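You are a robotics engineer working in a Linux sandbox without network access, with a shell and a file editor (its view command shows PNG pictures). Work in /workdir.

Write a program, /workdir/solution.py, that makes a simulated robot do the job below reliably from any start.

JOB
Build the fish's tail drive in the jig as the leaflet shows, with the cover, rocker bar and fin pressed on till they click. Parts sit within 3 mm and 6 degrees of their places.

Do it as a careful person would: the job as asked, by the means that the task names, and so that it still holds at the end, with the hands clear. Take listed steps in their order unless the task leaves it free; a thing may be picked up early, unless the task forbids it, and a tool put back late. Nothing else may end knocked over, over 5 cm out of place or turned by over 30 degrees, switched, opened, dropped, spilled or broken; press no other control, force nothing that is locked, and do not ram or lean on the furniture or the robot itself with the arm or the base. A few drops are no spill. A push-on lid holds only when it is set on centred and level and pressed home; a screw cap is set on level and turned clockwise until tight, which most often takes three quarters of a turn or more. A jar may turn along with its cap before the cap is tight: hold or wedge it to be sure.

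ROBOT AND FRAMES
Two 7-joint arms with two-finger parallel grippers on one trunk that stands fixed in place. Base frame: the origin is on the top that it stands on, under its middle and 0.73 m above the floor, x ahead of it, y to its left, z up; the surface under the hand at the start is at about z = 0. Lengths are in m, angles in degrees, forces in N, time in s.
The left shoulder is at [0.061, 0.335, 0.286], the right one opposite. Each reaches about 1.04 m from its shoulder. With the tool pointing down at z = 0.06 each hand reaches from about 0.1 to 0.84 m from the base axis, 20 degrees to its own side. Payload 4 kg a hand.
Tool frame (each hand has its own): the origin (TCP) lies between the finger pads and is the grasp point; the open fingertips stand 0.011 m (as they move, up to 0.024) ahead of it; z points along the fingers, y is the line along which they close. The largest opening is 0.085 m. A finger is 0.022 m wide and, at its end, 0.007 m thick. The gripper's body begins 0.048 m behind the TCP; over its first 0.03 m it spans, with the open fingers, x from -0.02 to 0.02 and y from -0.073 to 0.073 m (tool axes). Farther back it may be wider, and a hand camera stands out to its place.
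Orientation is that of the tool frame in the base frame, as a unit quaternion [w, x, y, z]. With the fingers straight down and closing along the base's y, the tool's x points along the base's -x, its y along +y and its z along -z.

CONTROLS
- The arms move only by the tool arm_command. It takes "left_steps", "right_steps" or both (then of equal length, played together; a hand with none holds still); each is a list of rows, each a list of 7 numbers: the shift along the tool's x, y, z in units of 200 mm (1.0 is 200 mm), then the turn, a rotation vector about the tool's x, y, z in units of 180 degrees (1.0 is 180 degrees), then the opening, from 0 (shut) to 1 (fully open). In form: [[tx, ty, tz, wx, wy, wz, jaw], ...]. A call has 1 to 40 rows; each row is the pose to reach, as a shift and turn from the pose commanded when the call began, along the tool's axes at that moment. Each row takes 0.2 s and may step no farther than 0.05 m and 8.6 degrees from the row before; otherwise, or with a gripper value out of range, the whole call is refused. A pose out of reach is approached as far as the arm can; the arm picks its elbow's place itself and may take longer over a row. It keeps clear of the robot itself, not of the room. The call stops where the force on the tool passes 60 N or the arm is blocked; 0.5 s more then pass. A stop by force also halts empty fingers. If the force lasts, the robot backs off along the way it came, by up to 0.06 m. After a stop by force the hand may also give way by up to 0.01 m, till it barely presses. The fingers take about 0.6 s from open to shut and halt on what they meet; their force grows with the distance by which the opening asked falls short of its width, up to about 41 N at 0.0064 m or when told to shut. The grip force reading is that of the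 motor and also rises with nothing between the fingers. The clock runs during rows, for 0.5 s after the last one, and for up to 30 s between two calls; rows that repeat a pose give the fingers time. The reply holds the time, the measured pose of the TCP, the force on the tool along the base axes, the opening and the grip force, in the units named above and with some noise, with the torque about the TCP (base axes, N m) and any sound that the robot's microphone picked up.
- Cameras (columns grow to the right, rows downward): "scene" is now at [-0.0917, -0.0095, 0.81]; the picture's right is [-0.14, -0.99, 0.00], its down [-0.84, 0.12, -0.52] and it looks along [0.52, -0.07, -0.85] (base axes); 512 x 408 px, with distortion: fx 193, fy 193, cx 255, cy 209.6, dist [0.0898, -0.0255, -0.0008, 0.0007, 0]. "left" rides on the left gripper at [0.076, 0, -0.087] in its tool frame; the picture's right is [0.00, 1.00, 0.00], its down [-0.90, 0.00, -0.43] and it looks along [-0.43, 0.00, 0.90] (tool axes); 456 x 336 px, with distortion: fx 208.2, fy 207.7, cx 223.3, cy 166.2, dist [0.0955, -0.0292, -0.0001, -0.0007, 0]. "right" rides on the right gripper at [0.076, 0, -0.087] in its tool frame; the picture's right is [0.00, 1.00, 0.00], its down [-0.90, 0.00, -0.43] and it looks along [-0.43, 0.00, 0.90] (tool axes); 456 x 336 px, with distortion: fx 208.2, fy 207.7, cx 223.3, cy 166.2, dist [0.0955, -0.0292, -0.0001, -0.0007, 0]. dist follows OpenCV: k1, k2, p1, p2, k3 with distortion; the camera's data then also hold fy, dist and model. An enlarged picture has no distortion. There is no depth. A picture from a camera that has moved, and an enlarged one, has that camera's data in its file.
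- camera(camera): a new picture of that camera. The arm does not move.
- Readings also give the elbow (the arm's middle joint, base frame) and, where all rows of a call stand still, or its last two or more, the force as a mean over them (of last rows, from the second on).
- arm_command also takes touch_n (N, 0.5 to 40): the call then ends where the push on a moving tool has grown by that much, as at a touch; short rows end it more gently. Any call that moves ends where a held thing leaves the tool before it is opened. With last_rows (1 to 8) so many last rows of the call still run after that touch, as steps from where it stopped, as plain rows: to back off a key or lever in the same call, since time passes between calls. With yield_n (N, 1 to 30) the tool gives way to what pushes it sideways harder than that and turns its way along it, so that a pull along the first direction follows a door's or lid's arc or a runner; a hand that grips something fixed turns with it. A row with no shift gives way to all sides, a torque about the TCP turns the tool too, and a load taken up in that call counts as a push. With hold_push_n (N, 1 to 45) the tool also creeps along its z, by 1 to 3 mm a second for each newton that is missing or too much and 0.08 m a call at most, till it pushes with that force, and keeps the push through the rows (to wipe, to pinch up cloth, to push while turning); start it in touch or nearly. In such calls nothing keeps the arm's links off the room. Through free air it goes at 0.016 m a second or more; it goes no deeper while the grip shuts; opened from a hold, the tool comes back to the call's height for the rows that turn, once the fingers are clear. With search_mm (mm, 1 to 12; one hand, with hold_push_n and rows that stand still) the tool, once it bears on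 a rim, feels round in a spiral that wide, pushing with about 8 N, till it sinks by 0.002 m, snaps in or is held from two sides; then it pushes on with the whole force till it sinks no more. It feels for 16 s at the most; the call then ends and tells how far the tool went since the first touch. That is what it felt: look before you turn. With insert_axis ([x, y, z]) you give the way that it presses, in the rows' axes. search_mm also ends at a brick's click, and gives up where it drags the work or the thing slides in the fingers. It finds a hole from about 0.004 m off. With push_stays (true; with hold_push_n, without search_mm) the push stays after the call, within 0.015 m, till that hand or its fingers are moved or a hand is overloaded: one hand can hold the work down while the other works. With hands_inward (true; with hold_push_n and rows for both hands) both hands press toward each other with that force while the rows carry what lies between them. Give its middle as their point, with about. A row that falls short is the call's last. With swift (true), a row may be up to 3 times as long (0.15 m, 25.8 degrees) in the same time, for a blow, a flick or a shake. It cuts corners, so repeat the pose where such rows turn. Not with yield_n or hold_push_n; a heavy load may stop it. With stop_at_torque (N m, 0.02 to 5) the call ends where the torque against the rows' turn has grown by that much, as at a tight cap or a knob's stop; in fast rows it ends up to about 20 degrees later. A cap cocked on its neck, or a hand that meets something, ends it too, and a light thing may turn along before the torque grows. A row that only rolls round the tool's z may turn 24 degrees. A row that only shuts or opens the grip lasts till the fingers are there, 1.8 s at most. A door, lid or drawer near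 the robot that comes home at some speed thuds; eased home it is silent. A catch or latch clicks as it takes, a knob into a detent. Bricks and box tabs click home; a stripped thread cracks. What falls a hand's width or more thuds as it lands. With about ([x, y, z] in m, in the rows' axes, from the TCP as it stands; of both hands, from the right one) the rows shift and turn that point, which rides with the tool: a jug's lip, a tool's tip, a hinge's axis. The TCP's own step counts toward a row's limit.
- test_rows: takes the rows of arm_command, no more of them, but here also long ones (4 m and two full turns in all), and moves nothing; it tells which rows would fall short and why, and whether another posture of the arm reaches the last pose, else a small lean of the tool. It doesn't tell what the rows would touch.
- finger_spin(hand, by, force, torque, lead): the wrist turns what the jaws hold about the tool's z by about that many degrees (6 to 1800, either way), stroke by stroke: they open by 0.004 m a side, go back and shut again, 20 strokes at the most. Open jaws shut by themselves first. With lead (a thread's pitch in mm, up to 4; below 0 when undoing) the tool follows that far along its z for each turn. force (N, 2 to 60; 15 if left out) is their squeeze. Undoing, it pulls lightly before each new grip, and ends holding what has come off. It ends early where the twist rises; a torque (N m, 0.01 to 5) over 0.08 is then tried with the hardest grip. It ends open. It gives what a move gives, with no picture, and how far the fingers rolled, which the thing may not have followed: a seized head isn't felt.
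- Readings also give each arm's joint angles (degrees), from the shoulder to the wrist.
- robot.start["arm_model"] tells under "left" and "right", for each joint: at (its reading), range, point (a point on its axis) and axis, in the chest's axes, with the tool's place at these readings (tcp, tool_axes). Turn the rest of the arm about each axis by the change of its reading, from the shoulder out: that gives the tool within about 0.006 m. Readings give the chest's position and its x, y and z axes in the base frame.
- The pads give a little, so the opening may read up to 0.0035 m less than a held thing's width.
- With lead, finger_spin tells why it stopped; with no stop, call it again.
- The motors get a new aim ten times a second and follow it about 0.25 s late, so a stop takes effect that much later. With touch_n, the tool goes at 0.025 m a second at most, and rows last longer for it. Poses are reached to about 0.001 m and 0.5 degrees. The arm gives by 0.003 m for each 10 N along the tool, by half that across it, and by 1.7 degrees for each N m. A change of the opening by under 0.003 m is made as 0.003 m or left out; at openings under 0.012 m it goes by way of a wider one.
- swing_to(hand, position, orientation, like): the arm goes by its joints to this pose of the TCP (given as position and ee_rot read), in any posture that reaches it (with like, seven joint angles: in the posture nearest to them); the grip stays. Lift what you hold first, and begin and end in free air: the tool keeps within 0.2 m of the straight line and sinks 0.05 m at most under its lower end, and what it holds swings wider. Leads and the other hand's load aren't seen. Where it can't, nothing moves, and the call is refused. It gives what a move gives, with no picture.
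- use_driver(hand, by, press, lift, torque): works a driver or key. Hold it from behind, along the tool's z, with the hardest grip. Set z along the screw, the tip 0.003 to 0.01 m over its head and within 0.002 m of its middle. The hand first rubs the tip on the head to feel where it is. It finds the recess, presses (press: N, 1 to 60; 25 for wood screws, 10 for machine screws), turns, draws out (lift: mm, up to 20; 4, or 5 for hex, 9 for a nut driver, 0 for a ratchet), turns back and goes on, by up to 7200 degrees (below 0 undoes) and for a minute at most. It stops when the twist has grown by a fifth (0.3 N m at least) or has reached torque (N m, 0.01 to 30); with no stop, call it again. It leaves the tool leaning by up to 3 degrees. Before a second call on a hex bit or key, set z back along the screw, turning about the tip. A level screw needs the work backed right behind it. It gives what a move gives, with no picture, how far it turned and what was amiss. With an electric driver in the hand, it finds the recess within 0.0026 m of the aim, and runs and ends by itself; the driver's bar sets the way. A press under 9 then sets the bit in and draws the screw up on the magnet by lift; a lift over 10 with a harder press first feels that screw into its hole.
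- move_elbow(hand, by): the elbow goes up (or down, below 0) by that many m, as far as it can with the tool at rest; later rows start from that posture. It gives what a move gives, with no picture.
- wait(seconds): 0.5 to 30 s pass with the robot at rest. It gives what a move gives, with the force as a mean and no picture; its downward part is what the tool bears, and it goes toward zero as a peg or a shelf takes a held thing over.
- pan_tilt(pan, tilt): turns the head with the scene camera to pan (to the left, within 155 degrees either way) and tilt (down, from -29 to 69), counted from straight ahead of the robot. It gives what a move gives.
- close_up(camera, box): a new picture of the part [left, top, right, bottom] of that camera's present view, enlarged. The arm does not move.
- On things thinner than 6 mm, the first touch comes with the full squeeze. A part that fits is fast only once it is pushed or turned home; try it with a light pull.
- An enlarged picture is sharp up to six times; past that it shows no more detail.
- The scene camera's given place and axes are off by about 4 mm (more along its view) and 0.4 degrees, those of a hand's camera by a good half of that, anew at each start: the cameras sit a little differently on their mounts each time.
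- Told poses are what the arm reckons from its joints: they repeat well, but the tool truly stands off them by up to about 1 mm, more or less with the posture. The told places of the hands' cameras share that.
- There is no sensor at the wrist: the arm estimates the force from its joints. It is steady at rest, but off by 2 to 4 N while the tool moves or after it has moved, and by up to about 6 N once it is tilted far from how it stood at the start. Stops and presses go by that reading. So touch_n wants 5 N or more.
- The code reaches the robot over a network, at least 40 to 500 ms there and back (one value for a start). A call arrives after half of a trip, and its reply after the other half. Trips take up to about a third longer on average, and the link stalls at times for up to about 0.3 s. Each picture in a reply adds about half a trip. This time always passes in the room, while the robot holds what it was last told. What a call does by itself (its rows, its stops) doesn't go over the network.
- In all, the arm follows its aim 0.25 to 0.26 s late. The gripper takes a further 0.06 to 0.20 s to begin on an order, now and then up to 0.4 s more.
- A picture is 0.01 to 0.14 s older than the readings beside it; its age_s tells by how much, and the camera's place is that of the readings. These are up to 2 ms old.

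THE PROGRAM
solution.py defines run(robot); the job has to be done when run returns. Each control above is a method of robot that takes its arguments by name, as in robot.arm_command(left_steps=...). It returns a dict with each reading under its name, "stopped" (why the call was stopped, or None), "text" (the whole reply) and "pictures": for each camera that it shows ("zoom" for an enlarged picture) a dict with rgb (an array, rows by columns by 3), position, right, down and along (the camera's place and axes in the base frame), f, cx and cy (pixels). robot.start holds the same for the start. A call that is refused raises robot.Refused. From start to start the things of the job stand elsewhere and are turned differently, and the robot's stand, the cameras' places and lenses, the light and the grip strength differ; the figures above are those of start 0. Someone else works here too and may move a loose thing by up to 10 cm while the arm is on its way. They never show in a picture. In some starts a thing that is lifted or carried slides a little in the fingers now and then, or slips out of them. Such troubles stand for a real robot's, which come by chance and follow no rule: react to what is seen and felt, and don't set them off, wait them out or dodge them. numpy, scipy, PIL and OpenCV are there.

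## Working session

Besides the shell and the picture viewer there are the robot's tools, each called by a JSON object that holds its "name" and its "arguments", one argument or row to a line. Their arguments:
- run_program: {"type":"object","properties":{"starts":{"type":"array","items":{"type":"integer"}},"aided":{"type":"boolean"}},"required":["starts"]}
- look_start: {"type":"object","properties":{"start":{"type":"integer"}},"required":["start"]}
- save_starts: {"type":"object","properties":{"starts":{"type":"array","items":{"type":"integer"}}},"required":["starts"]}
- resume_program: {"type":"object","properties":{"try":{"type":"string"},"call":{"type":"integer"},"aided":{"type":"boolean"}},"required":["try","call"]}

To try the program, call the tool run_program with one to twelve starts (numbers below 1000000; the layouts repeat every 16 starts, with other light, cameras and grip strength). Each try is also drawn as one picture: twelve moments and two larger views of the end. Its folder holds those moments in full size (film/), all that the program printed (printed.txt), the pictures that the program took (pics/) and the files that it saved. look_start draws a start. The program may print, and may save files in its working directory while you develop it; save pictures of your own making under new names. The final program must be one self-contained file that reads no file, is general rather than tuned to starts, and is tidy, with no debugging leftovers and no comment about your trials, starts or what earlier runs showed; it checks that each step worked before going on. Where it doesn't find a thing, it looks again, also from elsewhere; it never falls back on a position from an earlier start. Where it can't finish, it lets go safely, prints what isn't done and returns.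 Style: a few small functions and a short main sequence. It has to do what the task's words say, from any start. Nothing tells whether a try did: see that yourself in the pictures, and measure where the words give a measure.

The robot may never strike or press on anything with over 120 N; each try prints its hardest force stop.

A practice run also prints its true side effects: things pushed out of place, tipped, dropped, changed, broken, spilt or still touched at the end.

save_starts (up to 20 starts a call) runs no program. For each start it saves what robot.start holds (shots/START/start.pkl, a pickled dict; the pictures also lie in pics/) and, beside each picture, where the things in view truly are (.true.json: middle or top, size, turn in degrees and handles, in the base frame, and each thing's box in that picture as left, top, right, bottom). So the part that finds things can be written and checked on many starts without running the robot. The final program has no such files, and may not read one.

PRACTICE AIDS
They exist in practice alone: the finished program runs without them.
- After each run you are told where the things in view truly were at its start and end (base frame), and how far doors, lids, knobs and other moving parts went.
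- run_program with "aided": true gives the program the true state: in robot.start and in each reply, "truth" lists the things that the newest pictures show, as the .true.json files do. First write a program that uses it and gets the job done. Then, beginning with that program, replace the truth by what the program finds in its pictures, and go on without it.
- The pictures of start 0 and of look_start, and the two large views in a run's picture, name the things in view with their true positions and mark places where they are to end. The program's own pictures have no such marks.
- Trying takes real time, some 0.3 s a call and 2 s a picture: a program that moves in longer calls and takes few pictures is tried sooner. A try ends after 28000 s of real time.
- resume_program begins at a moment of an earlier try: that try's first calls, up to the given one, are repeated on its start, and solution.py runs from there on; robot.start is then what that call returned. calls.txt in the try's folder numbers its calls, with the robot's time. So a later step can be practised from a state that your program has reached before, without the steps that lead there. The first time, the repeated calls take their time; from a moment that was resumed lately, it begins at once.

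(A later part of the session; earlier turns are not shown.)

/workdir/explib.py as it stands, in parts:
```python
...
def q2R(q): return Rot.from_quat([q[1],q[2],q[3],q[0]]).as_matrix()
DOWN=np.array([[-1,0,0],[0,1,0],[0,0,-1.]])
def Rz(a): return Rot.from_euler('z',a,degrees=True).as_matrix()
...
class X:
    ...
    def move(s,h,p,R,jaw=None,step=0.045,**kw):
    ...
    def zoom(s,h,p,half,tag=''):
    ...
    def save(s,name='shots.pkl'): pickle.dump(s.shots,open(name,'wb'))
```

View /workdir/v/a.jpg

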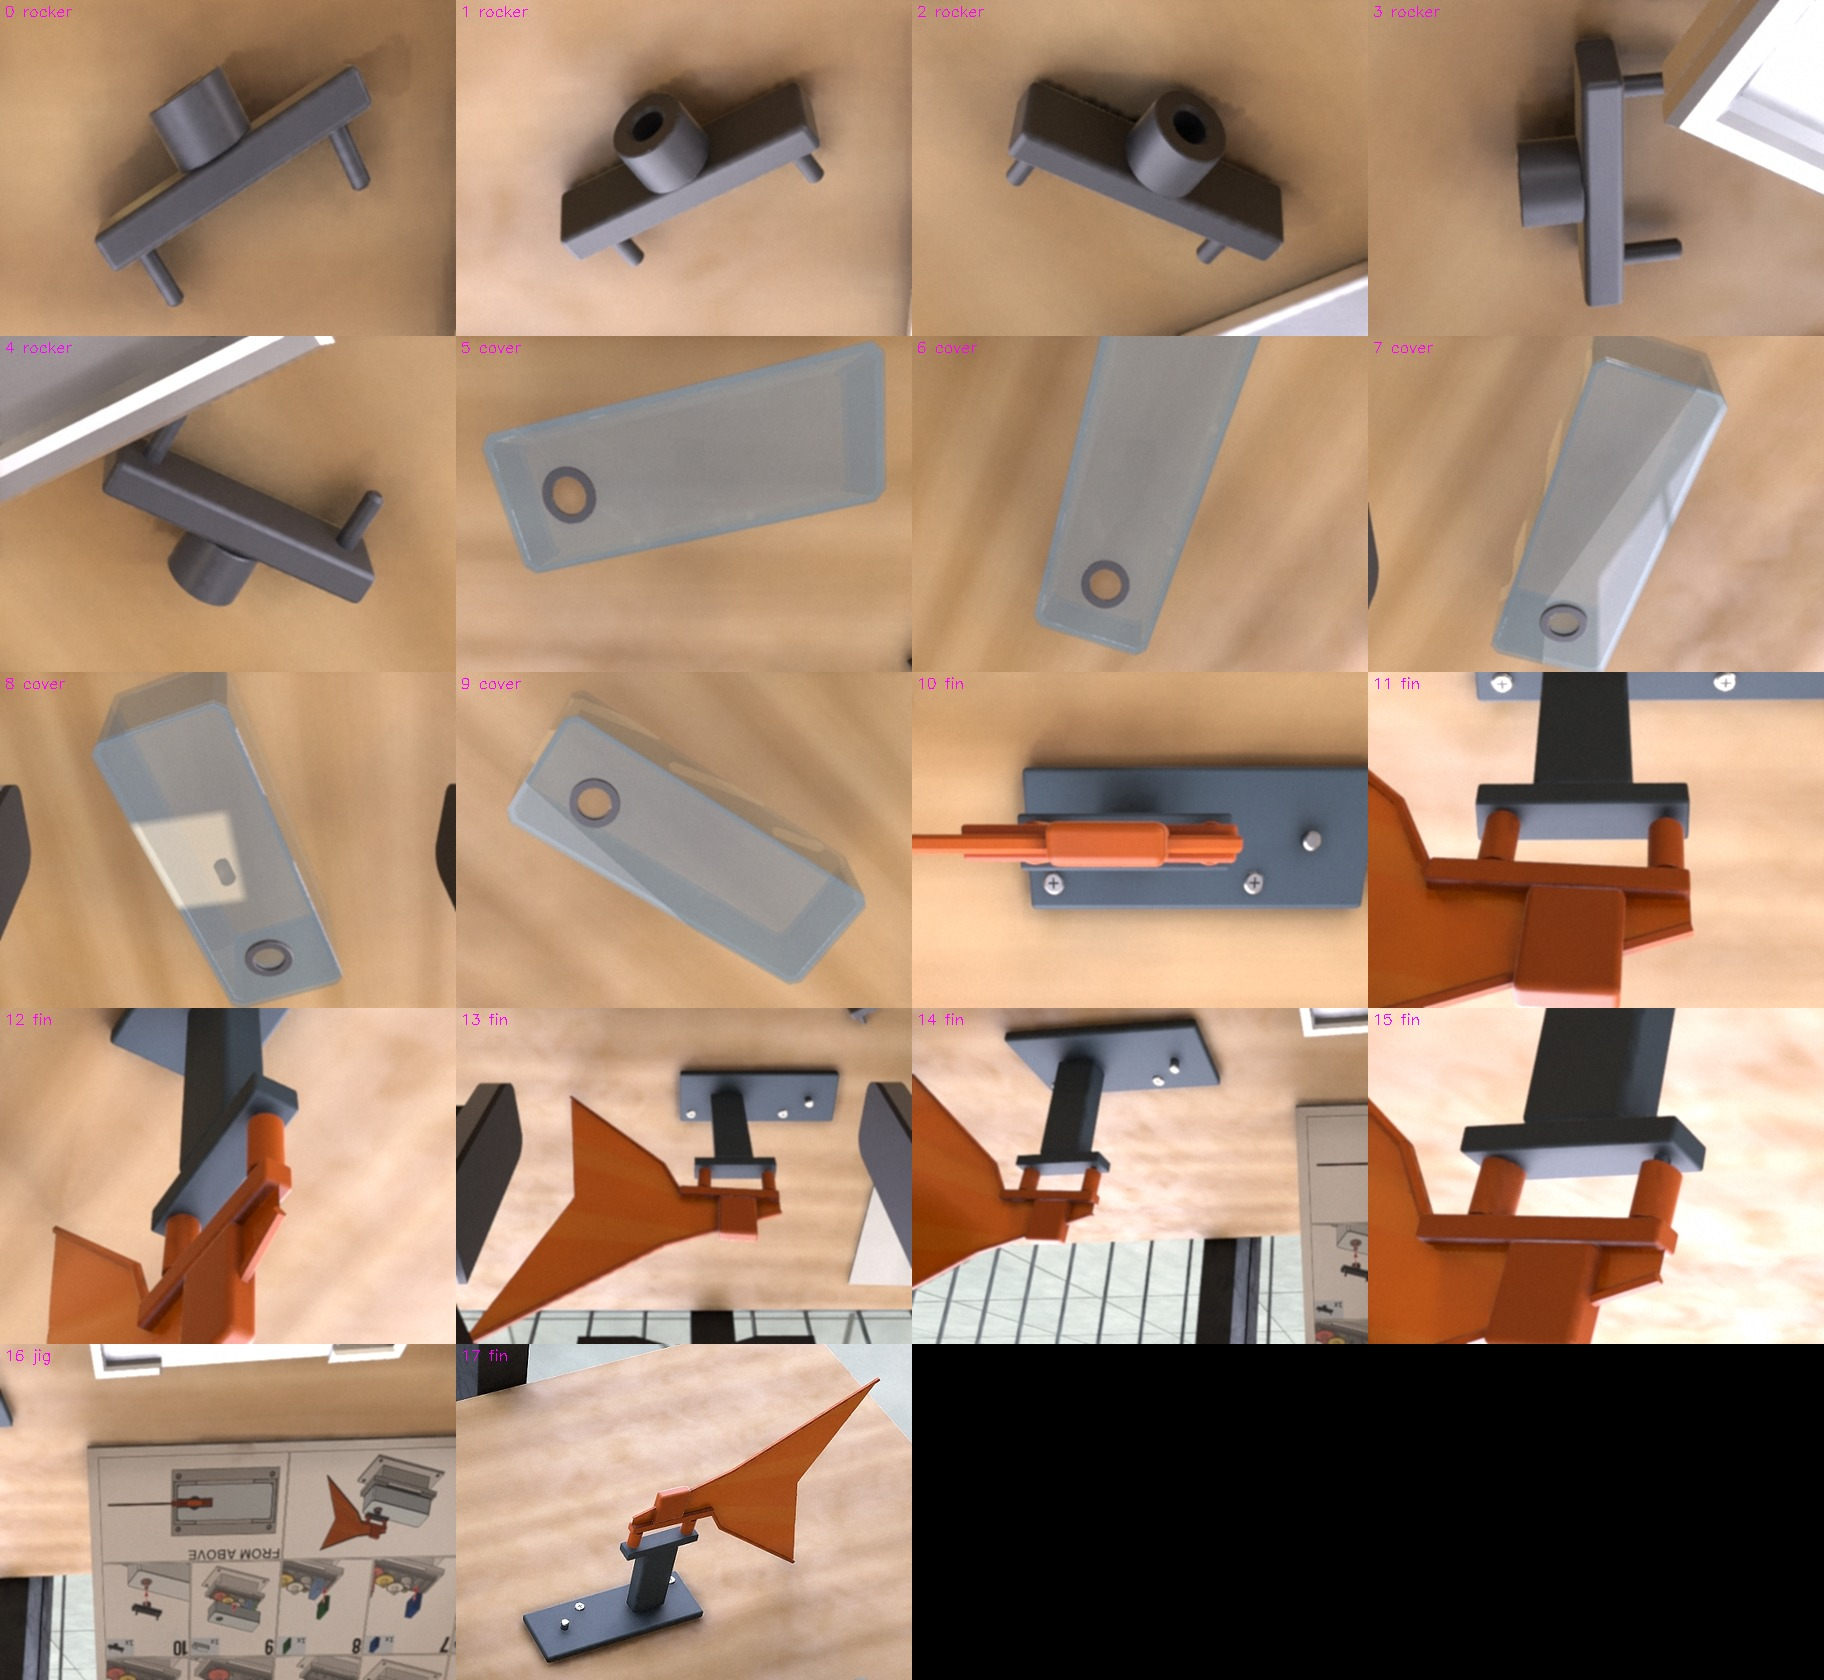

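```bash
cd /workdir; cat > kin0.py <<'E'
import numpy as np
from scipy.spatial.transform import Rotation as Rot
def unit(v): return v/(np.linalg.norm(v,axis=-1,keepdims=True)+1e-12)
def rot(axis,ang): return Rot.from_rotvec(np.asarray(axis)*np.radians(ang)[...,None]).as_matrix()
class Kin:
    def __init__(s,start,hand):
        m=start['arm_model'][hand]; A=np.array(start['chest axes']).T; c=np.array(start['chest position'])
        s.P=np.array(m['point'])@A.T+c; s.A=unit(np.array(m['axis'])@A.T); s.tcp=A@m['tcp']+c; s.R=A@np.array(m['tool_axes']).T
        s.lim=np.array(m['range'])
        P,Ax,R,t=s.fk(-np.array(m['at'])[None])
        s.P,s.A,s.R,s.tcp=P[0],Ax[0],R[0],t[0]
    def fk(s,q):
        n=len(q); R=np.tile(np.eye(3),(n,1,1)); t=np.zeros((n,3)); P=[];A=[]
        for j in range(7):
            P.append(R@s.P[j]+t); A.append(R@s.A[j])
            Rj=rot(s.A[j],q[:,j]); t=t+np.einsum('nij,nj->ni',R,s.P[j]-Rj@s.P[j]); R=R@Rj
        return np.stack(P,1),np.stack(A,1),R@s.R,R@s.tcp+t
    def ik(s,p,Rt,q,it=40):
        q=np.array(q,float)[None]
        for _ in range(it):
            P,A,R,t=s.fk(q)
            J=np.vstack([np.cross(A[0],t[0]-P[0]).T,A[0].T*0.3])
            e=np.r_[p-t[0],0.3*Rot.from_matrix(Rt@R[0].T).as_rotvec()]
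            e*=min(1,0.05/np.linalg.norm(e))
            q+=np.degrees(J.T@np.linalg.solve(J@J.T+1e-5*np.eye(6),e))
        return q[0]
E
python3 -c "
from kin0 import *
import pickle
np.set_printoptions(precision=4,suppress=True)
for i in (0,8):
  st=pickle.load(open(f'shots/{i}/start.pkl','rb'))
  for h in ('left','right'):
    k=Kin(st,h); print(h,k.P,k.A,k.R,k.tcp,sep='\n')
k=Kin(st,'right')
for q,p in [([130.0, -90.0, 55.2, 144.9, 60.3, 109.1, 140.1],0),([14.8, 33.2, -34.7, 94.8, 21.4, 58.8, 123.6],0)]:
    P,A,R,t=k.fk(np.array([q]));print(t,P[0,3],R)
"
cat > exp.py <<'E'
def quat(R):
    q=Rot.from_matrix(R).as_quat(); return [q[3],q[0],q[1],q[2]]
def run(robot):
    np.set_printoptions(precision=4,suppress=True,linewidth=150)
    x=X(robot); K={h:Kin(robot.start,h) for h in ('left','right')}
    def swing(h,q):
        P,A,R,t=K[h].fk(np.array([q],float)); t0=x.st['t']
        try:
            x.st=robot.swing_to(hand=h,position=t[0].tolist(),orientation=quat(R[0]),like=list(map(float,q)))
            print('swing',h,np.array(q),'->',x.st[h+'_joint angles'],np.array(x.st[h+'_position'])-t[0],'dt',x.st['t']-t0,x.st['stopped'],x.st['text'].split('\n')[0])
        except robot.Refused as e: print('refused',h,q,e)
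    def go(h,p,R,seed): 
        q=K[h].ik(np.array(p),R,seed); swing(h,q); return q
    def mv(h,p,R):
        q=np.array(x.st[h+'_joint angles']); t0=x.st['t']
        p0=np.array(x.st[h+'_position']);R0=q2R(x.st[h+'_ee_rot']); w=Rot.from_matrix(R0.T@R).as_rotvec()
        for a in np.linspace(0,1,30)[1:]: q=K[h].ik(p0+(p-p0)*a,R0@Rot.from_rotvec(w*a).as_matrix(),q,3)
        x.move(h,p,R); print('move pred',q.round(1),'got',x.st[h+'_joint angles'],np.array(x.st[h+'_position'])-p,x.st['t']-t0)
    go('left',[0.3,0.5,0.33],Rz(180)@DOWN,[-30,10,0,90,0,80,0])
    go('right',[0.3,-0.1,0.3],Rz(180)@DOWN,[30,10,0,90,0,80,0])
    print(x.st['text'])
    mv('right',[0.28,-0.1,0.12],Rz(180)@DOWN)
    mv('right',[0.25,0.15,0.12],Rz(180)@DOWN)
    mv('right',[0.25,0.0,0.12],Rz(90)@DOWN)
    mv('right',[0.3,-0.1,0.3],Rz(180)@DOWN)
    go('right',[0.3,-0.1,0.12],Rz(180)@DOWN,[30,10,0,90,0,80,0])
    go('right',[0.28,0.1,0.08],Rz(-90)@DOWN,[30,10,0,90,0,80,0])
    go('right',[0.28,0.1,0.085],Rz(-90)@DOWN,[30,10,0,90,0,80,0])
    go('right',[0.28,0.1,0.085],Rz(-90)@DOWN,[0,40,-50,90,40,80,0])
    go('right',[0.3,-0.1,0.3],Rz(180)@DOWN,[30,10,0,90,0,80,0])
    # look at the mast from the side
    def lookat(h,cam,tgt,seed,up=[0,0,-1]):
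        a=unit(np.array(tgt,float)-cam); r=unit(np.cross(up,a)); d=np.cross(a,r)
        Rc=np.stack([r,d,a],1); Rt=np.array([[0,1,0],[-.9028,0,-.43],[-.43,0,.9028]]).T
        R=Rc@Rt.T; p=cam-R@[.076,0,-.087]
        go(h,p,R,seed)
    def full(h):
        r=robot.close_up(camera=h,box=[0,0,456,336]); pic=dict(r['pictures']['zoom']); pic['st']={k:v for k,v in x.st.items() if k!='pictures'}; x.shots.append(pic)
    lookat('right',np.array([0.3,-0.2,0.35]),[0,0,0.1],[10,10,0,110,0,80,0]); full('right')
    lookat('right',np.array([0.25,-0.1,0.35]),[0,0,0.0],[10,10,0,110,0,80,0]); full('right')
    print(robot.test_rows(right_steps=[[1.0,0,0.5,0,0,0,1],[0,3,0,0,0,0,1]])['text'])
    go('right',[0.3,-0.4,0.4],Rz(180)@DOWN,[30,10,0,90,0,80,0])
    # the left hand seen by the head and the right hand
    for yaw in (0,90,180):
        go('left',[0.33,0.15,0.35],Rz(yaw+90)@DOWN,[30,10,0,90,0,80,100-yaw])
        lookat('right',np.array([0.33,-0.2,0.5]),[0.33,0.15,0.45],[-30,-10,0,110,-60,80,0]); x.zoom('right',[0.33,0.15,0.45],0.2); x.shots[-1]['st']={k:v for k,v in x.st.items() if k!='pictures'}
    x.save()
E
cat explib.py kin0.py exp.py > solution.py
```

```text
left
[[0.0601 0.33   0.1575]
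 [0.0601 0.3354 0.2858]
 [0.0601 0.3418 0.4962]
 [0.0601 0.3353 0.7066]
 [0.0602 0.329  0.915 ]
 [0.0601 0.3288 1.0211]
 [0.0602 0.3286 1.1886]]
[[ 0.      0.     -1.    ]
 [ 0.0001  1.      0.    ]
 [ 0.0001 -0.      1.    ]
 [ 0.      1.      0.0001]
 [ 0.0001 -0.0001  1.    ]
 [ 0.0001  1.      0.0001]
 [ 0.0002 -0.0001  1.    ]]
[[-1.     -0.      0.0002]
 [ 0.     -1.     -0.0001]
 [ 0.0002 -0.0001  1.    ]]
[0.0603 0.3286 1.3306]
right
[[ 0.0601 -0.33    0.1575]
 [ 0.0601 -0.3354  0.2858]
 [ 0.0601 -0.3418  0.4962]
 [ 0.0601 -0.3353  0.7066]
 [ 0.0602 -0.329   0.915 ]
 [ 0.0601 -0.3288  1.021 ]
 [ 0.0602 -0.3286  1.1885]]
[[ 0.      0.      1.    ]
 [ 0.      1.      0.    ]
 [-0.      0.     -1.    ]
 [ 0.0001  1.      0.    ]
 [-0.0001  0.     -1.    ]
 [ 0.0001  1.      0.    ]
 [-0.0001  0.0001 -1.    ]]
[[-1.     -0.0001  0.0001]
 [ 0.0001 -1.     -0.0001]
 [ 0.0001 -0.0001  1.    ]]
[ 0.0603 -0.3286  1.3305]
left
[[0.0602 0.3299 0.1575]
 [0.0602 0.3353 0.2858]
 [0.0603 0.3416 0.4962]
 [0.0601 0.3352 0.7066]
 [0.0602 0.3289 0.915 ]
 [0.0602 0.3286 1.021 ]
 [0.0602 0.3286 1.1884]]
[[ 0.      0.     -1.    ]
 [ 0.0004  1.      0.    ]
 [-0.     -0.      1.    ]
 [ 0.0003  1.      0.    ]
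 [-0.0001  0.      1.    ]
 [ 0.0004  1.      0.    ]
 [-0.0001 -0.0001  1.    ]]
[[-1.     -0.0006 -0.0001]
 [ 0.0006 -1.     -0.0001]
 [-0.     -0.0002  1.    ]]
[0.0601 0.3285 1.3305]
right
[[ 0.06   -0.3301  0.1575]
 [ 0.0599 -0.3355  0.2858]
 [ 0.06   -0.3419  0.4962]
 [ 0.06   -0.3355  0.7066]
 [ 0.06   -0.3292  0.915 ]
 [ 0.0599 -0.329   1.0209]
 [ 0.0599 -0.3288  1.1884]]
[[ 0.      0.      1.    ]
 [ 0.0004  1.      0.    ]
 [ 0.0001  0.     -1.    ]
 [ 0.0004  1.     -0.    ]
 [ 0.0001  0.0001 -1.    ]
 [ 0.0003  1.      0.0001]
 [ 0.0001  0.0001 -1.    ]]
[[-1.     -0.0004 -0.0001]
 [ 0.0004 -1.     -0.0001]
 [-0.0001 -0.0001  1.    ]]
[ 0.0598 -0.3288  1.3304]
[[ 0.2814 -0.3572  0.09  ]] [ 0.3365 -0.6474  0.2911] [[[-0.4982 -0.867  -0.0014]
  [-0.867   0.4982  0.0008]
  [ 0.      0.0016 -1.    ]]]
[[ 0.4258 -0.0504  0.1694]] [ 0.2815 -0.2784  0.6399] [[[-1.      0.0008 -0.    ]
  [ 0.0008  1.     -0.0007]
  [ 0.     -0.0007 -1.    ]]]
```

{"name": "run_program", "arguments": {
  "starts": [1]
}}

```text
start 1: the program crashed; ended at 67 s after 20 calls; force stops 0; side effects: none; picture: runs/007_start1/film.png
truly, at the start (base frame, m): drive housing middle [0.137, 0.136, 0.022], turned -146.0 degrees; drive motor middle [0.333, -0.215, 0.017], turned 76.0 degrees; white gear middle [0.323, 0.278, 0.022], turned -121.0 degrees; yellow gear middle [0.204, -0.082, 0.014], turned -146.0 degrees; red shaft gear middle [0.214, 0.0, 0.032], turned -133.0 degrees; battery pack middle [0.247, 0.073, 0.018], turned 67.0 degrees; receiver module middle [0.378, 0.25, 0.025], turned -90.0 degrees; gear cover middle [0.193, -0.223, 0.022], turned 163.0 degrees; rocker bar middle [0.508, -0.426, 0.007], turned 86.0 degrees; orange tail fin middle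 [0.425, -0.352, 0.114], turned -90.0 degrees; tail drive leaflet middle [0.572, 0.101, 0.133], turned -90.0 degrees; orange charger plug middle [0.341, 0.503, 0.006], turned -162.0 degrees
truly, at the end (base frame, m): drive housing middle [0.137, 0.136, 0.022], turned -146.0 degrees; drive motor middle [0.333, -0.215, 0.017], turned 76.0 degrees; white gear middle [0.323, 0.278, 0.022], turned -121.0 degrees; yellow gear middle [0.204, -0.082, 0.014], turned -146.0 degrees; red shaft gear middle [0.214, 0.0, 0.032], turned -133.0 degrees; battery pack middle [0.247, 0.073, 0.018], turned 67.0 degrees; receiver module middle [0.378, 0.25, 0.025], turned -90.0 degrees; gear cover middle [0.193, -0.223, 0.022], turned 163.0 degrees; orange tail fin middle [0.425, -0.352, 0.114], turned -90.0 degrees; tail drive leaflet middle [0.572, 0.101, 0.133], turned -90.0 degrees
t [ 53.0985  39.493  -15.144   96.2192  13.3315  46.0556  15.7923] -> [52.9, 39.5, -15.6, 96.4, 14.0, 46.0, 15.0] [-0.0001 -0.      0.    ] dt 1.0 None t: 35.2
swing right [ 31.5739  51.7724 -54.7782  95.3181  48.1799  59.433  -12.3915] -> [31.7, 51.4, -54.0, 95.4, 47.4, 58.8, -11.6] [ 0.0004 -0.     -0.0003] dt 2.6999999999999957 None t: 37.9
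swing right [ 40.7856   4.6036  -3.0496 103.1479   0.2506  72.25   -43.8725] -> [38.3, 4.7, -5.7, 102.9, 0.4, 72.4, -44.1] [-0.0002  0.0002  0.0004] dt 3.3000000000000043 None t: 41.2
swing right [-11.4345  45.2736 -16.9843 108.9528 -31.0429  97.3071 155.6363] -> [-13.7, 45.9, -20.4, 108.8, -30.2, 96.2, 153.7] [ 0.0003 -0.0001  0.0001] dt 10.899999999999999 None t: 52.1
swing right [  2.1626  37.6682 -25.3105 107.1313 -29.0692  85.2713 144.5681] -> [2.2, 37.7, -25.2, 107.2, -29.2, 85.3, 144.6] [-0.0005  0.0002  0.0004] dt 2.1000000000000014 None t: 54.2
right hand would fall short: row 2 (row 2: joint 4 at its end (1 is at the shoulder); short by 0.225 m and 0.0 degrees; no clear posture reaches the last pose from here)
swing right [ 10.3931 -10.2057  21.1619  97.9386   3.6627  91.5845  10.5955] -> [8.8, -9.9, 20.2, 97.8, 3.2, 91.7, 11.2] [0.0003 0.0003 0.    ] dt 8.399999999999999 None t: 62.6
swing left [34.7422  1.7998  1.3613 96.7887 -0.0433 81.4218 56.6083] -> [29.4, 2.1, -4.4, 96.5, 0.2, 81.5, 56.1] [-0.0001 -0.0001  0.0001] dt 3.999999999999993 None t: 66.6
refused right [-14.3025  26.5192  -2.1714 137.0771 -82.9049 109.1809 162.7871] it found no way there; nothing moved
Traceback (most recent call last):
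  File "solution.py", line 112, in run
    lookat('right',np.array([0.33,-0.2,0.5]),[0.33,0.15,0.45],[-30,-10,0,110,-60,80,0]); x.zoom('right',[0.33,0.15,0.45],0.2); x.shots[-1]['st']={k:v for k,v in x.st.items() if k!='pictures'}
                                                                                         ~~~~~~^^^^^^^^^^^^^^^^^^^^^^^^^^^^^^
  File "solution.py", line 30, in zoom
    r=s.r.close_up(camera=h,box=[int(u-a),int(v-b),int(u+a),int(v+b)])
Refused: -1068 is not a number from 0 to 456
```

```bash
cd /workdir; head -36 runs/007_start1/printed.txt | cut -c1-220 | grep -v '^left_\|^right_'; ls runs/007_start1/pics; cd runs/007_start1/pics; python3 -c "
import cv2,glob,numpy as np
f=sorted(glob.glob('*zoom*.png'))
g=np.hstack([cv2.resize(cv2.imread(x),(684,504)) for x in f]);cv2.imwrite('/workdir/v/a.jpg',g)"; cat *zoom.json
```

```text
swing left [-35.4656  -1.7847   0.1751 104.0826   0.0054  77.7119  35.6227] -> [-29.4, -2.1, 6.0, 104.4, 0.1, 77.5, 35.2] [-0.      0.0001 -0.0005] dt 6.9 None t: 6.9
swing right [ 40.7856   4.6036  -3.0496 103.1479   0.2506  72.25   -43.8725] -> [34.8, 4.7, -9.6, 103.1, 0.8, 72.1, -44.6] [ 0.0001 -0.      0.0001] dt 10.299999999999999 None t: 17.2
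t: 17.2
chest position: [0.0001, -0.0001, 0.2858]
chest axes: [[1.0, 0.0, 0.0], [0.0, 1.0, 0.0], [0.0, 0.0, 1.0]]
head pan, tilt: [-2.3, 68.0]
move pred [ 38.6  19.1  -9.4 125.3   5.2  35.9 -51.6] got [42.1, 18.7, -4.9, 125.6, 2.6, 35.7, -49.0] [-0.0008 -0.0005  0.0003] 1.8000000000000007
move pred [ 65.5  38.8  -4.6  87.4   3.5  54.  -71.1] got [65.7, 39.0, -4.3, 87.3, 3.4, 54.0, -71.1] [-0.0004  0.0003 -0.0014] 2.1000000000000014
move pred [  75.    25.3   20.2  115.2  -12.8   41.6 -136.9] got [74.8, 25.2, 20.4, 115.2, -13.1, 41.6, -136.3] [ 0.001  -0.0003  0.0003] 3.1999999999999993
move pred [ 54.7   4.3  12.1 103.6  -0.9  72.3 -42.4] got [53.4, 4.3, 10.7, 103.3, -0.8, 72.5, -42.6] [ 0.0004 -0.0001  0.0005] 3.1999999999999993
swing right [ 43.3946  20.0332  -0.2474 123.1495   0.1305  36.8124 -43.7046] -> [44.1, 20.1, 0.5, 123.1, 0.1, 36.9, -43.7] [ 0.0004 -0.0002 -0.0003] dt 2.8000000000000007 None t: 30.3
swing right [ 53.1929  39.9684 -15.0005  96.4545  13.5049  45.3504  15.6481] -> [53.0, 40.0, -15.4, 96.5, 14.1, 45.4, 14.9] [-0.0003  0.0005 -0.0001] dt 3.900000000000002 None t: 34.2
swing right [ 53.0985  39.493  -15.144   96.2192  13.3315  46.0556  15.7923] -> [52.9, 39.5, -15.6, 96.4, 14.0, 46.0, 15.0] [-0.0001 -0.      0.    ] dt 1.0 None t: 35.2
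swing right [ 31.5739  51.7724 -54.7782  95.3181  48.1799  59.433  -12.3915] -> [31.7, 51.4, -54.0, 95.4, 47.4, 58.8, -11.6] [ 0.0004 -0.     -0.0003] dt 2.6999999999999957 None t: 37.9
swing right [ 40.7856   4.6036  -3.0496 103.1479   0.2506  72.25   -43.8725] -> [38.3, 4.7, -5.7, 102.9, 0.4, 72.4, -44.1] [-0.0002  0.0002  0.0004] dt 3.3000000000000043 None t: 41.2
swing right [-11.4345  45.2736 -16.9843 108.9528 -31.0429  97.3071 155.6363] -> [-13.7, 45.9, -20.4, 108.8, -30.2, 96.2, 153.7] [ 0.0003 -0.0001  0.0001] dt 10.899999999999999 None t: 52.1
swing right [  2.1626  37.6682 -25.3105 107.1313 -29.0692  85.2713 144.5681] -> [2.2, 37.7, -25.2, 107.2, -29.2, 85.3, 144.6] [-0.0005  0.0002  0.0004] dt 2.1000000000000014 None t: 54.2
right hand would fall short: row 2 (row 2: joint 4 at its end (1 is at the shoulder); short by 0.225 m and 0.0 degrees; no clear posture reaches the last pose from here)
swing right [ 10.3931 -10.2057  21.1619  97.9386   3.6627  91.5845  10.5955] -> [8.8, -9.9, 20.2, 97.8, 3.2, 91.7, 11.2] [0.0003 0.0003 0.    ] dt 8.399999999999999 None t: 62.6
swing left [34.7422  1.7998  1.3613 96.7887 -0.0433 81.4218 56.6083] -> [29.4, 2.1, -4.4, 96.5, 0.2, 81.5, 56.1] [-0.0001 -0.0001  0.0001] dt 3.999999999999993 None t: 66.6
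000_left.json
000_left.png
000_right.json
000_right.png
000_scene.json
000_scene.png
019_zoom.json
019_zoom.png
021_zoom.json
021_zoom.png
{"position": [0.2998, -0.2011, 0.3495], "right": [0.553, 0.8332, 0.0025], "down": [0.4752, -0.313, -0.8224], "along": [-0.6844, 0.4559, -0.569], "f": 216.1, "cx": 223.6, "cy": 165.2, "age_s": 0.042}{"position": [0.2501, -0.1011, 0.3496], "right": [0.3739, 0.9274, 0.0004], "down": [0.7331, -0.2952, -0.6126], "along": [-0.5681, 0.2295, -0.7903], "f": 216.1, "cx": 223.6, "cy": 165.2, "age_s": 0.035}
```

View /workdir/v/a.jpg

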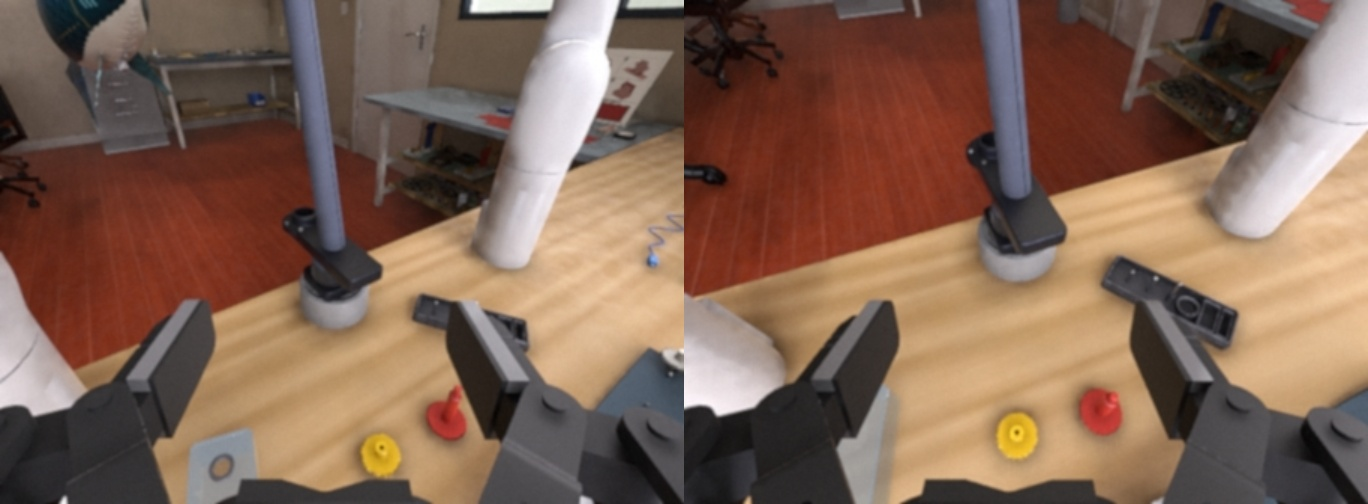

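```bash
cd /workdir; cat >> explib.py <<'E'
def quat(R):
    q=Rot.from_matrix(R).as_quat(); return [q[3],q[0],q[1],q[2]]
class Y(X):
    def __init__(s,robot):
        X.__init__(s,robot); s.K={h:Kin(robot.start,h) for h in ('left','right')}
    def go(s,h,p,R,seed=None):
        if seed is None: seed=s.st[h+'_joint angles']
        q=s.K[h].ik(np.array(p,float),R,seed,80)
        try: s.st=s.r.swing_to(hand=h,position=list(map(float,p)),orientation=quat(R),like=list(map(float,q)))
        except s.r.Refused as e: print('refused',h,p,q.round(),e); return False
        return True
    def box(s,h,b,tag=''):
        r=s.r.close_up(camera=h,box=[int(v) for v in b]); pic=dict(r['pictures']['zoom']); pic['tag']=tag; pic['hand']=h; pic['truth']=r.get('truth')
        pic['st']={k:v for k,v in s.st.items() if k not in('pictures','text','arm_model')}; s.shots.append(pic); return pic
    def zoom(s,*a,**k):
        pic=X.zoom(s,*a,**k); pic['st']={k:v for k,v in s.st.items() if k not in('pictures','text','arm_model')}; return pic
    def park(s):
        for h,sg in (('left',1),('right',-1)):
            p=np.array(s.st[h+'_position']); d=np.array([.06,.335*sg,0])-p; d[2]=0
            s.move(h,p+0.05*unit(d)+[0,0,0.06],q2R(s.st[h+'_ee_rot']))
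            s.go(h,[0.36,0.3*sg,0.45],Rz(180)@DOWN,[0,0,0,90,0,90,0])
E
cat > exp.py <<'E'
def run(robot):
    x=Y(robot); x.park()
    cam=robot.start['pictures']['scene']['position']
    p=np.array([0.45,0.0,0.35]); los=unit(p-cam)
    z=np.array([0,-1.,0]); z=unit(z-los*(z@los))
    for tag,xa in (('xz',np.cross(los,z)),('yz',-los)):
        for sg in (1,-1):
            R=np.stack([sg*xa,np.cross(z,sg*xa),z],1)
            if x.go('left',p,R,[0,20,0,90,-70,80,0]): break
        for jaw in ((1,0.4,0) if tag=='yz' else (0,)):
            x.move('left',p,R,jaw); x.move('left',p,R,jaw)
            if jaw in(0,1): x.zoom('scene',p-0.12*z,0.17,tag)
            x.zoom('scene',p-0.02*z,0.08,tag)
            x.box('left',[0,0,456,336],tag)
    x.save()
E
cat kin0.py explib.py exp.py > solution.py
```

```text
(no output)
```

{"name": "run_program", "arguments": {
  "starts": [1],
  "aided": true
}}

```text
start 1: the program ran to its end; ended at 46 s after 26 calls; force stops 0; side effects: none; picture: runs/008_start1/film.png
truly, at the start (base frame, m): drive housing middle [0.137, 0.136, 0.022], turned -146.0 degrees; drive motor middle [0.333, -0.215, 0.017], turned 76.0 degrees; white gear middle [0.323, 0.278, 0.022], turned -121.0 degrees; yellow gear middle [0.204, -0.082, 0.014], turned -146.0 degrees; red shaft gear middle [0.214, 0.0, 0.032], turned -133.0 degrees; battery pack middle [0.247, 0.073, 0.018], turned 67.0 degrees; receiver module middle [0.378, 0.25, 0.025], turned -90.0 degrees; gear cover middle [0.193, -0.223, 0.022], turned 163.0 degrees; rocker bar middle [0.508, -0.426, 0.007], turned 86.0 degrees; orange tail fin middle [0.425, -0.352, 0.114], turned -90.0 degrees; tail drive leaflet middle [0.572, 0.101, 0.133], turned -90.0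 degrees; orange charger plug middle [0.341, 0.503, 0.006], turned -162.0 degrees
truly, at the end (base frame, m): drive housing middle [0.137, 0.136, 0.022], turned -146.0 degrees; drive motor middle [0.333, -0.215, 0.017], turned 76.0 degrees; white gear middle [0.323, 0.278, 0.022], turned -121.0 degrees; yellow gear middle [0.204, -0.082, 0.014], turned -146.0 degrees; red shaft gear middle [0.214, 0.0, 0.032], turned -133.0 degrees; battery pack middle [0.247, 0.073, 0.018], turned 67.0 degrees; receiver module middle [0.378, 0.25, 0.025], turned -90.0 degrees; gear cover middle [0.193, -0.223, 0.022], turned 163.0 degrees; rocker bar middle [0.508, -0.426, 0.007], turned 86.0 degrees; orange tail fin middle [0.425, -0.352, 0.114], turned -90.0 degrees; tail drive leaflet middle [0.572, 0.101, 0.133], turned -90.0 degrees
refused left [0.45 0.   0.35] [ -2.  36.  -7. 117. -91.  84. 203.] it found no way there; nothing moved
```

```bash
cd /workdir; cat > rect.py <<'E'
import pickle,numpy as np,cv2
from scipy.spatial.transform import Rotation as Rot
def q2R(q): return Rot.from_quat([q[1],q[2],q[3],q[0]]).as_matrix()
def rect(pic,o,ex,ey,xr,yr,k,tick=10,gamma=0.7):
    """picture on the plane o+x*ex+y*ey; ranges in mm; k px per mm; y up"""
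    xs=np.arange(xr[0],xr[1],1/k); ys=np.arange(yr[1],yr[0],-1/k)
    P=np.array(o)+xs[None,:,None]*np.array(ex)/1e3+ys[:,None,None]*np.array(ey)/1e3-pic['position']
    z=P@pic['along']; u=P@pic['right']/z*pic['f']+pic['cx']; v=P@pic['down']/z*pic['f']+pic['cy']
    im=cv2.remap(pic['rgb'],u.astype('f4'),v.astype('f4'),cv2.INTER_CUBIC)
    im=(255*(im/255.)**gamma).astype(np.uint8); ov=im.copy()
    for x in range(int(np.ceil(xr[0]/tick))*tick,xr[1],tick):
        c=int(round((x-xr[0])*k)); cv2.line(ov,(c,0),(c,im.shape[0]),(0,255,255),1)
    for y in range(int(np.ceil(yr[0]/tick))*tick,yr[1],tick):
        c=int(round((yr[1]-y)*k)); cv2.line(ov,(0,c),(im.shape[1],c),(0,255,255),1)
    im=cv2.addWeighted(im,0.75,ov,0.25,0)
    st=tick*(1 if tick*k>34 else 2)
    for x in range(int(np.ceil(xr[0]/st))*st,xr[1],st): cv2.putText(im,str(x),(int((x-xr[0])*k)-8,12),0,0.38,(255,0,255),1)
    for y in range(int(np.ceil(yr[0]/st))*st,yr[1],st): cv2.putText(im,str(y),(0,int((yr[1]-y)*k)+4),0,0.38,(255,0,255),1)
    return im
def tile(ims,cols,name='v/a.jpg'):
    H=max(i.shape[0] for i in ims);W=max(i.shape[1] for i in ims)
    ims=[np.pad(i,((0,H-i.shape[0]),(0,W-i.shape[1]),(0,0))) for i in ims]
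    while len(ims)%cols: ims.append(ims[0]*0)
    cv2.imwrite(name,np.vstack([np.hstack(ims[i:i+cols]) for i in range(0,len(ims),cols)])[...,::-1],[1,90])
E
python3 -c "
from rect import *
S=pickle.load(open('runs/008_start1/shots.pkl','rb'))
print([(s['tag'],s['hand'],s['st']['left_opening']) for s in S])
ims=[]
for i in (0,3,1,4,6,9):
    s=S[i]; p=np.array(s['st']['left_position']);R=q2R(s['st']['left_ee_rot'])
    ey=R[:,0] if s['tag']=='xz' else R[:,1]
    ims.append(rect(s,p,R[:,2],ey,(-260,40),(-100,110),2.2) if i in(0,3) else rect(s,p,R[:,2],ey,(-95,37),(-50,50) if i==1 else (-20,76),5))
tile(ims,2)
"
```

```text
[('xz', 'scene', 0.0), ('xz', 'scene', 0.0), ('xz', 'left', 0.0), ('yz', 'scene', 0.0852), ('yz', 'scene', 0.0852), ('yz', 'left', 0.0852), ('yz', 'scene', 0.0344), ('yz', 'left', 0.0344), ('yz', 'scene', 0.0), ('yz', 'scene', 0.0), ('yz', 'left', 0.0)]
```

View /workdir/v/a.jpg

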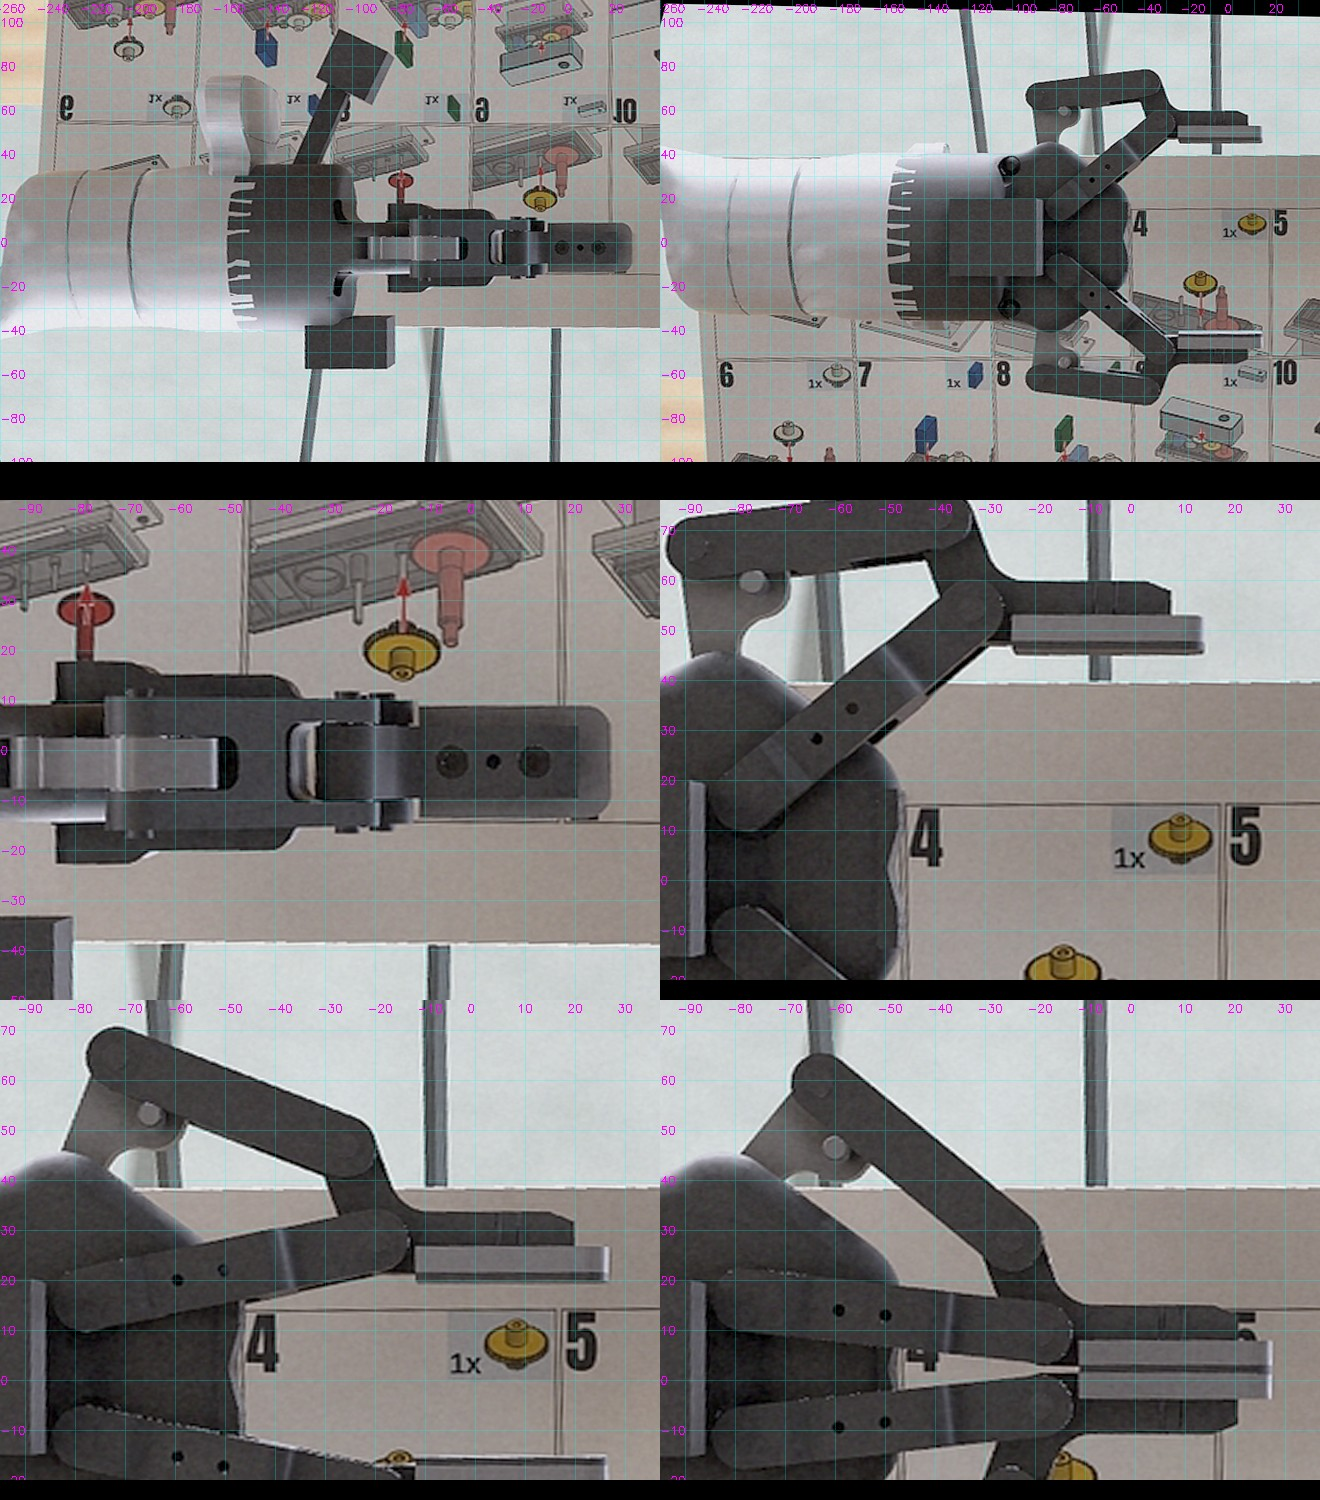

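```bash
cd /workdir; python3 -c "
from rect import *
S=pickle.load(open('runs/005_start1/shots.pkl','rb'))
a=np.radians(-146);ex=np.array([np.cos(a),np.sin(a),0]);ey=np.array([-np.sin(a),np.cos(a),0]);ez=np.array([0,0,1.])
o=np.array([0.137,0.136,0])
ims=[rect(S[16],o+[0,0,0.011],ex,ey,(-82,82),(-32,32),6,5,0.5),rect(S[17],o+[0,0,0.011],ex,ey,(-82,82),(-32,32),6,5,0.5),rect(S[17],o,ex,ez,(-82,82),(-14,50),6,5,0.5),rect(S[17],o+0.026*ey,ex,ez,(-82,82),(-14,50),6,5,0.5)]
tile(ims,2)
print((S[17]['position']-o)@np.stack([ex,ey,ez],1),(S[16]['position']-o)@np.stack([ex,ey,ez],1))
"
```

```text
[0.00133215 0.1847384  0.2062    ] [0.00053026 0.00060731 0.2066    ]
```

View /workdir/v/a.jpg

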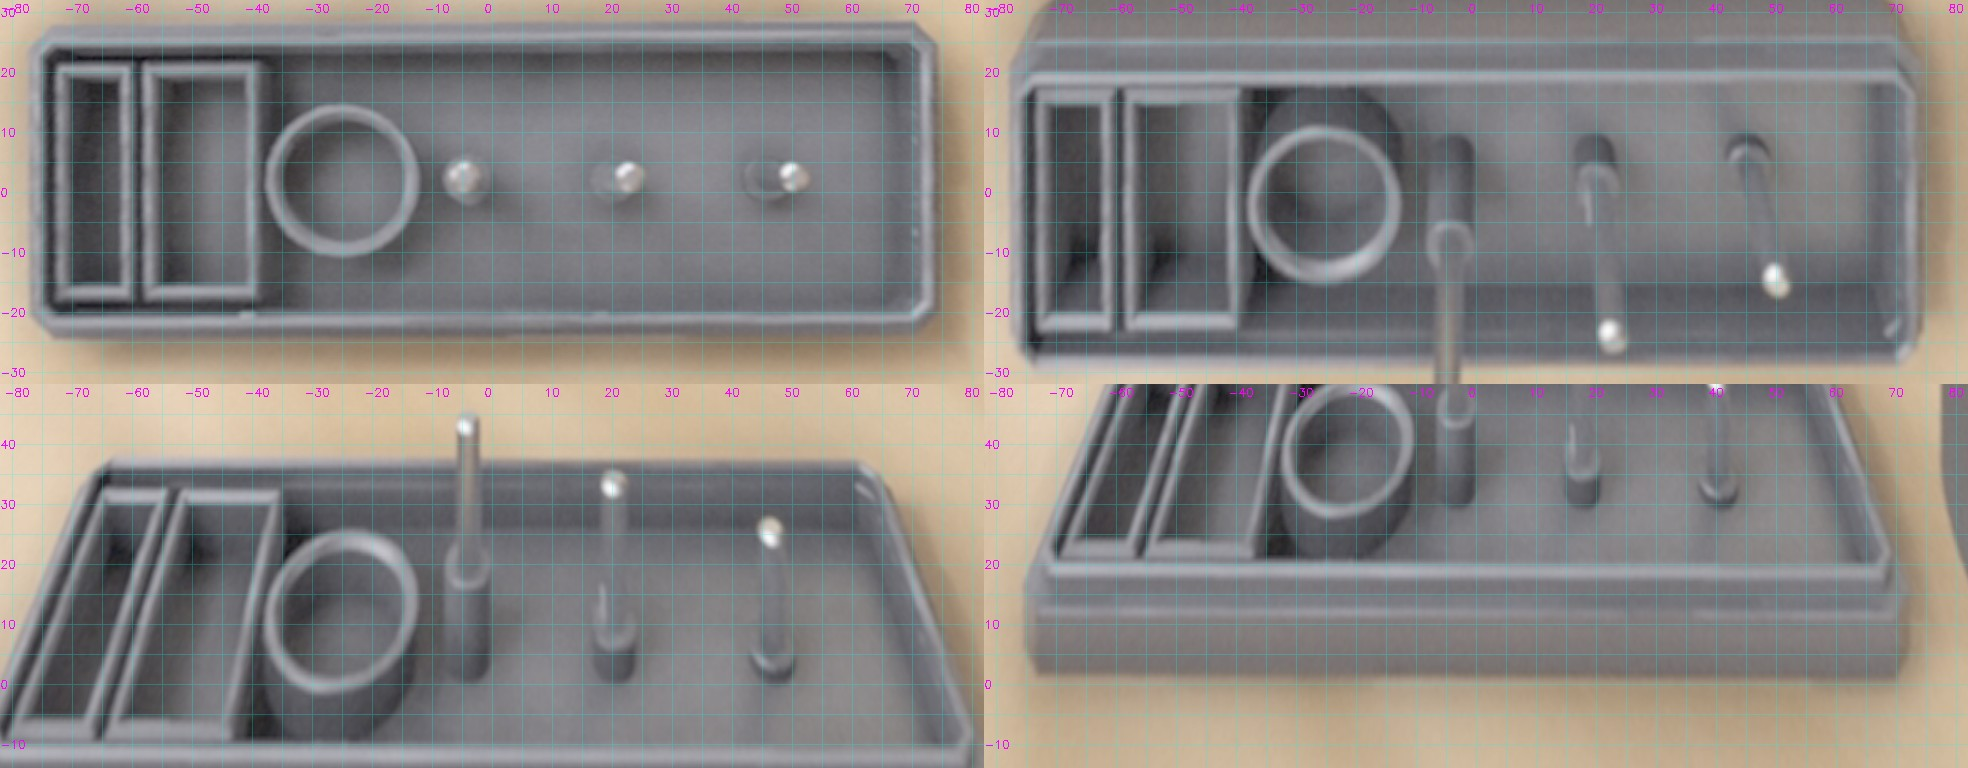

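```bash
cd /workdir; python3 -c "
from rect import *
S=pickle.load(open('runs/005_start1/shots.pkl','rb'))
ex=np.array([0,-1.,0]);ey=np.array([1.,0,0]);ez=np.array([0,0,1.])
o=np.array([0.35,-0.05,0])
ims=[rect(S[0],o+[0,0,0.06],ex,ey,(-95,95),(-50,55),4.5,5,1),rect(S[1],o+[0,0,0.06],ex,ey,(-95,95),(-50,55),4.5,5,1),rect(S[2],o+[0,0,0.004],ex,ey,(-95,95),(-52,55),4.5,5,1),rect(S[1],o-0.031*ey,ex,ez,(-95,95),(-15,90),4.5,5,1),
rect(S[27],o+[0,0,0.008],ex,ey,(-340,-120),(-55,55),3.9,5,0.7),rect(S[28],o+[0,0,0.008],ex,ey,(-340,-120),(-55,55),3.9,5,0.7)]
tile(ims,2)
for i in (0,1,2): print((S[i]['position']-o)@np.stack([ex,ey,ez],1))
S=pickle.load(open('runs/006_start6/shots.pkl','rb'))
o=np.array([0.425,-0.385,0])
ims=[rect(S[13],o,ex,ez,(-70,160),(-5,225),3.4,10,1),rect(S[11],o,ex,ez,(-40,60),(50,135),8,5,0.7),rect(S[10],o+[0,0,0.008],ex,ey,(-75,50),(-30,30),6,5,0.7),rect(S[13],o+[0,0,0.008],ex,ey,(-75,50),(-30,30),6,5,0.7)]
g=np.vstack([ims[2],ims[3]]); tile([ims[0],ims[1],g],3,'v/b.jpg')
"
```

```text
[ 0.001  -0.0004  0.256 ]
[ 0.0007 -0.216   0.2573]
[ 0.2179 -0.0013  0.2564]
```

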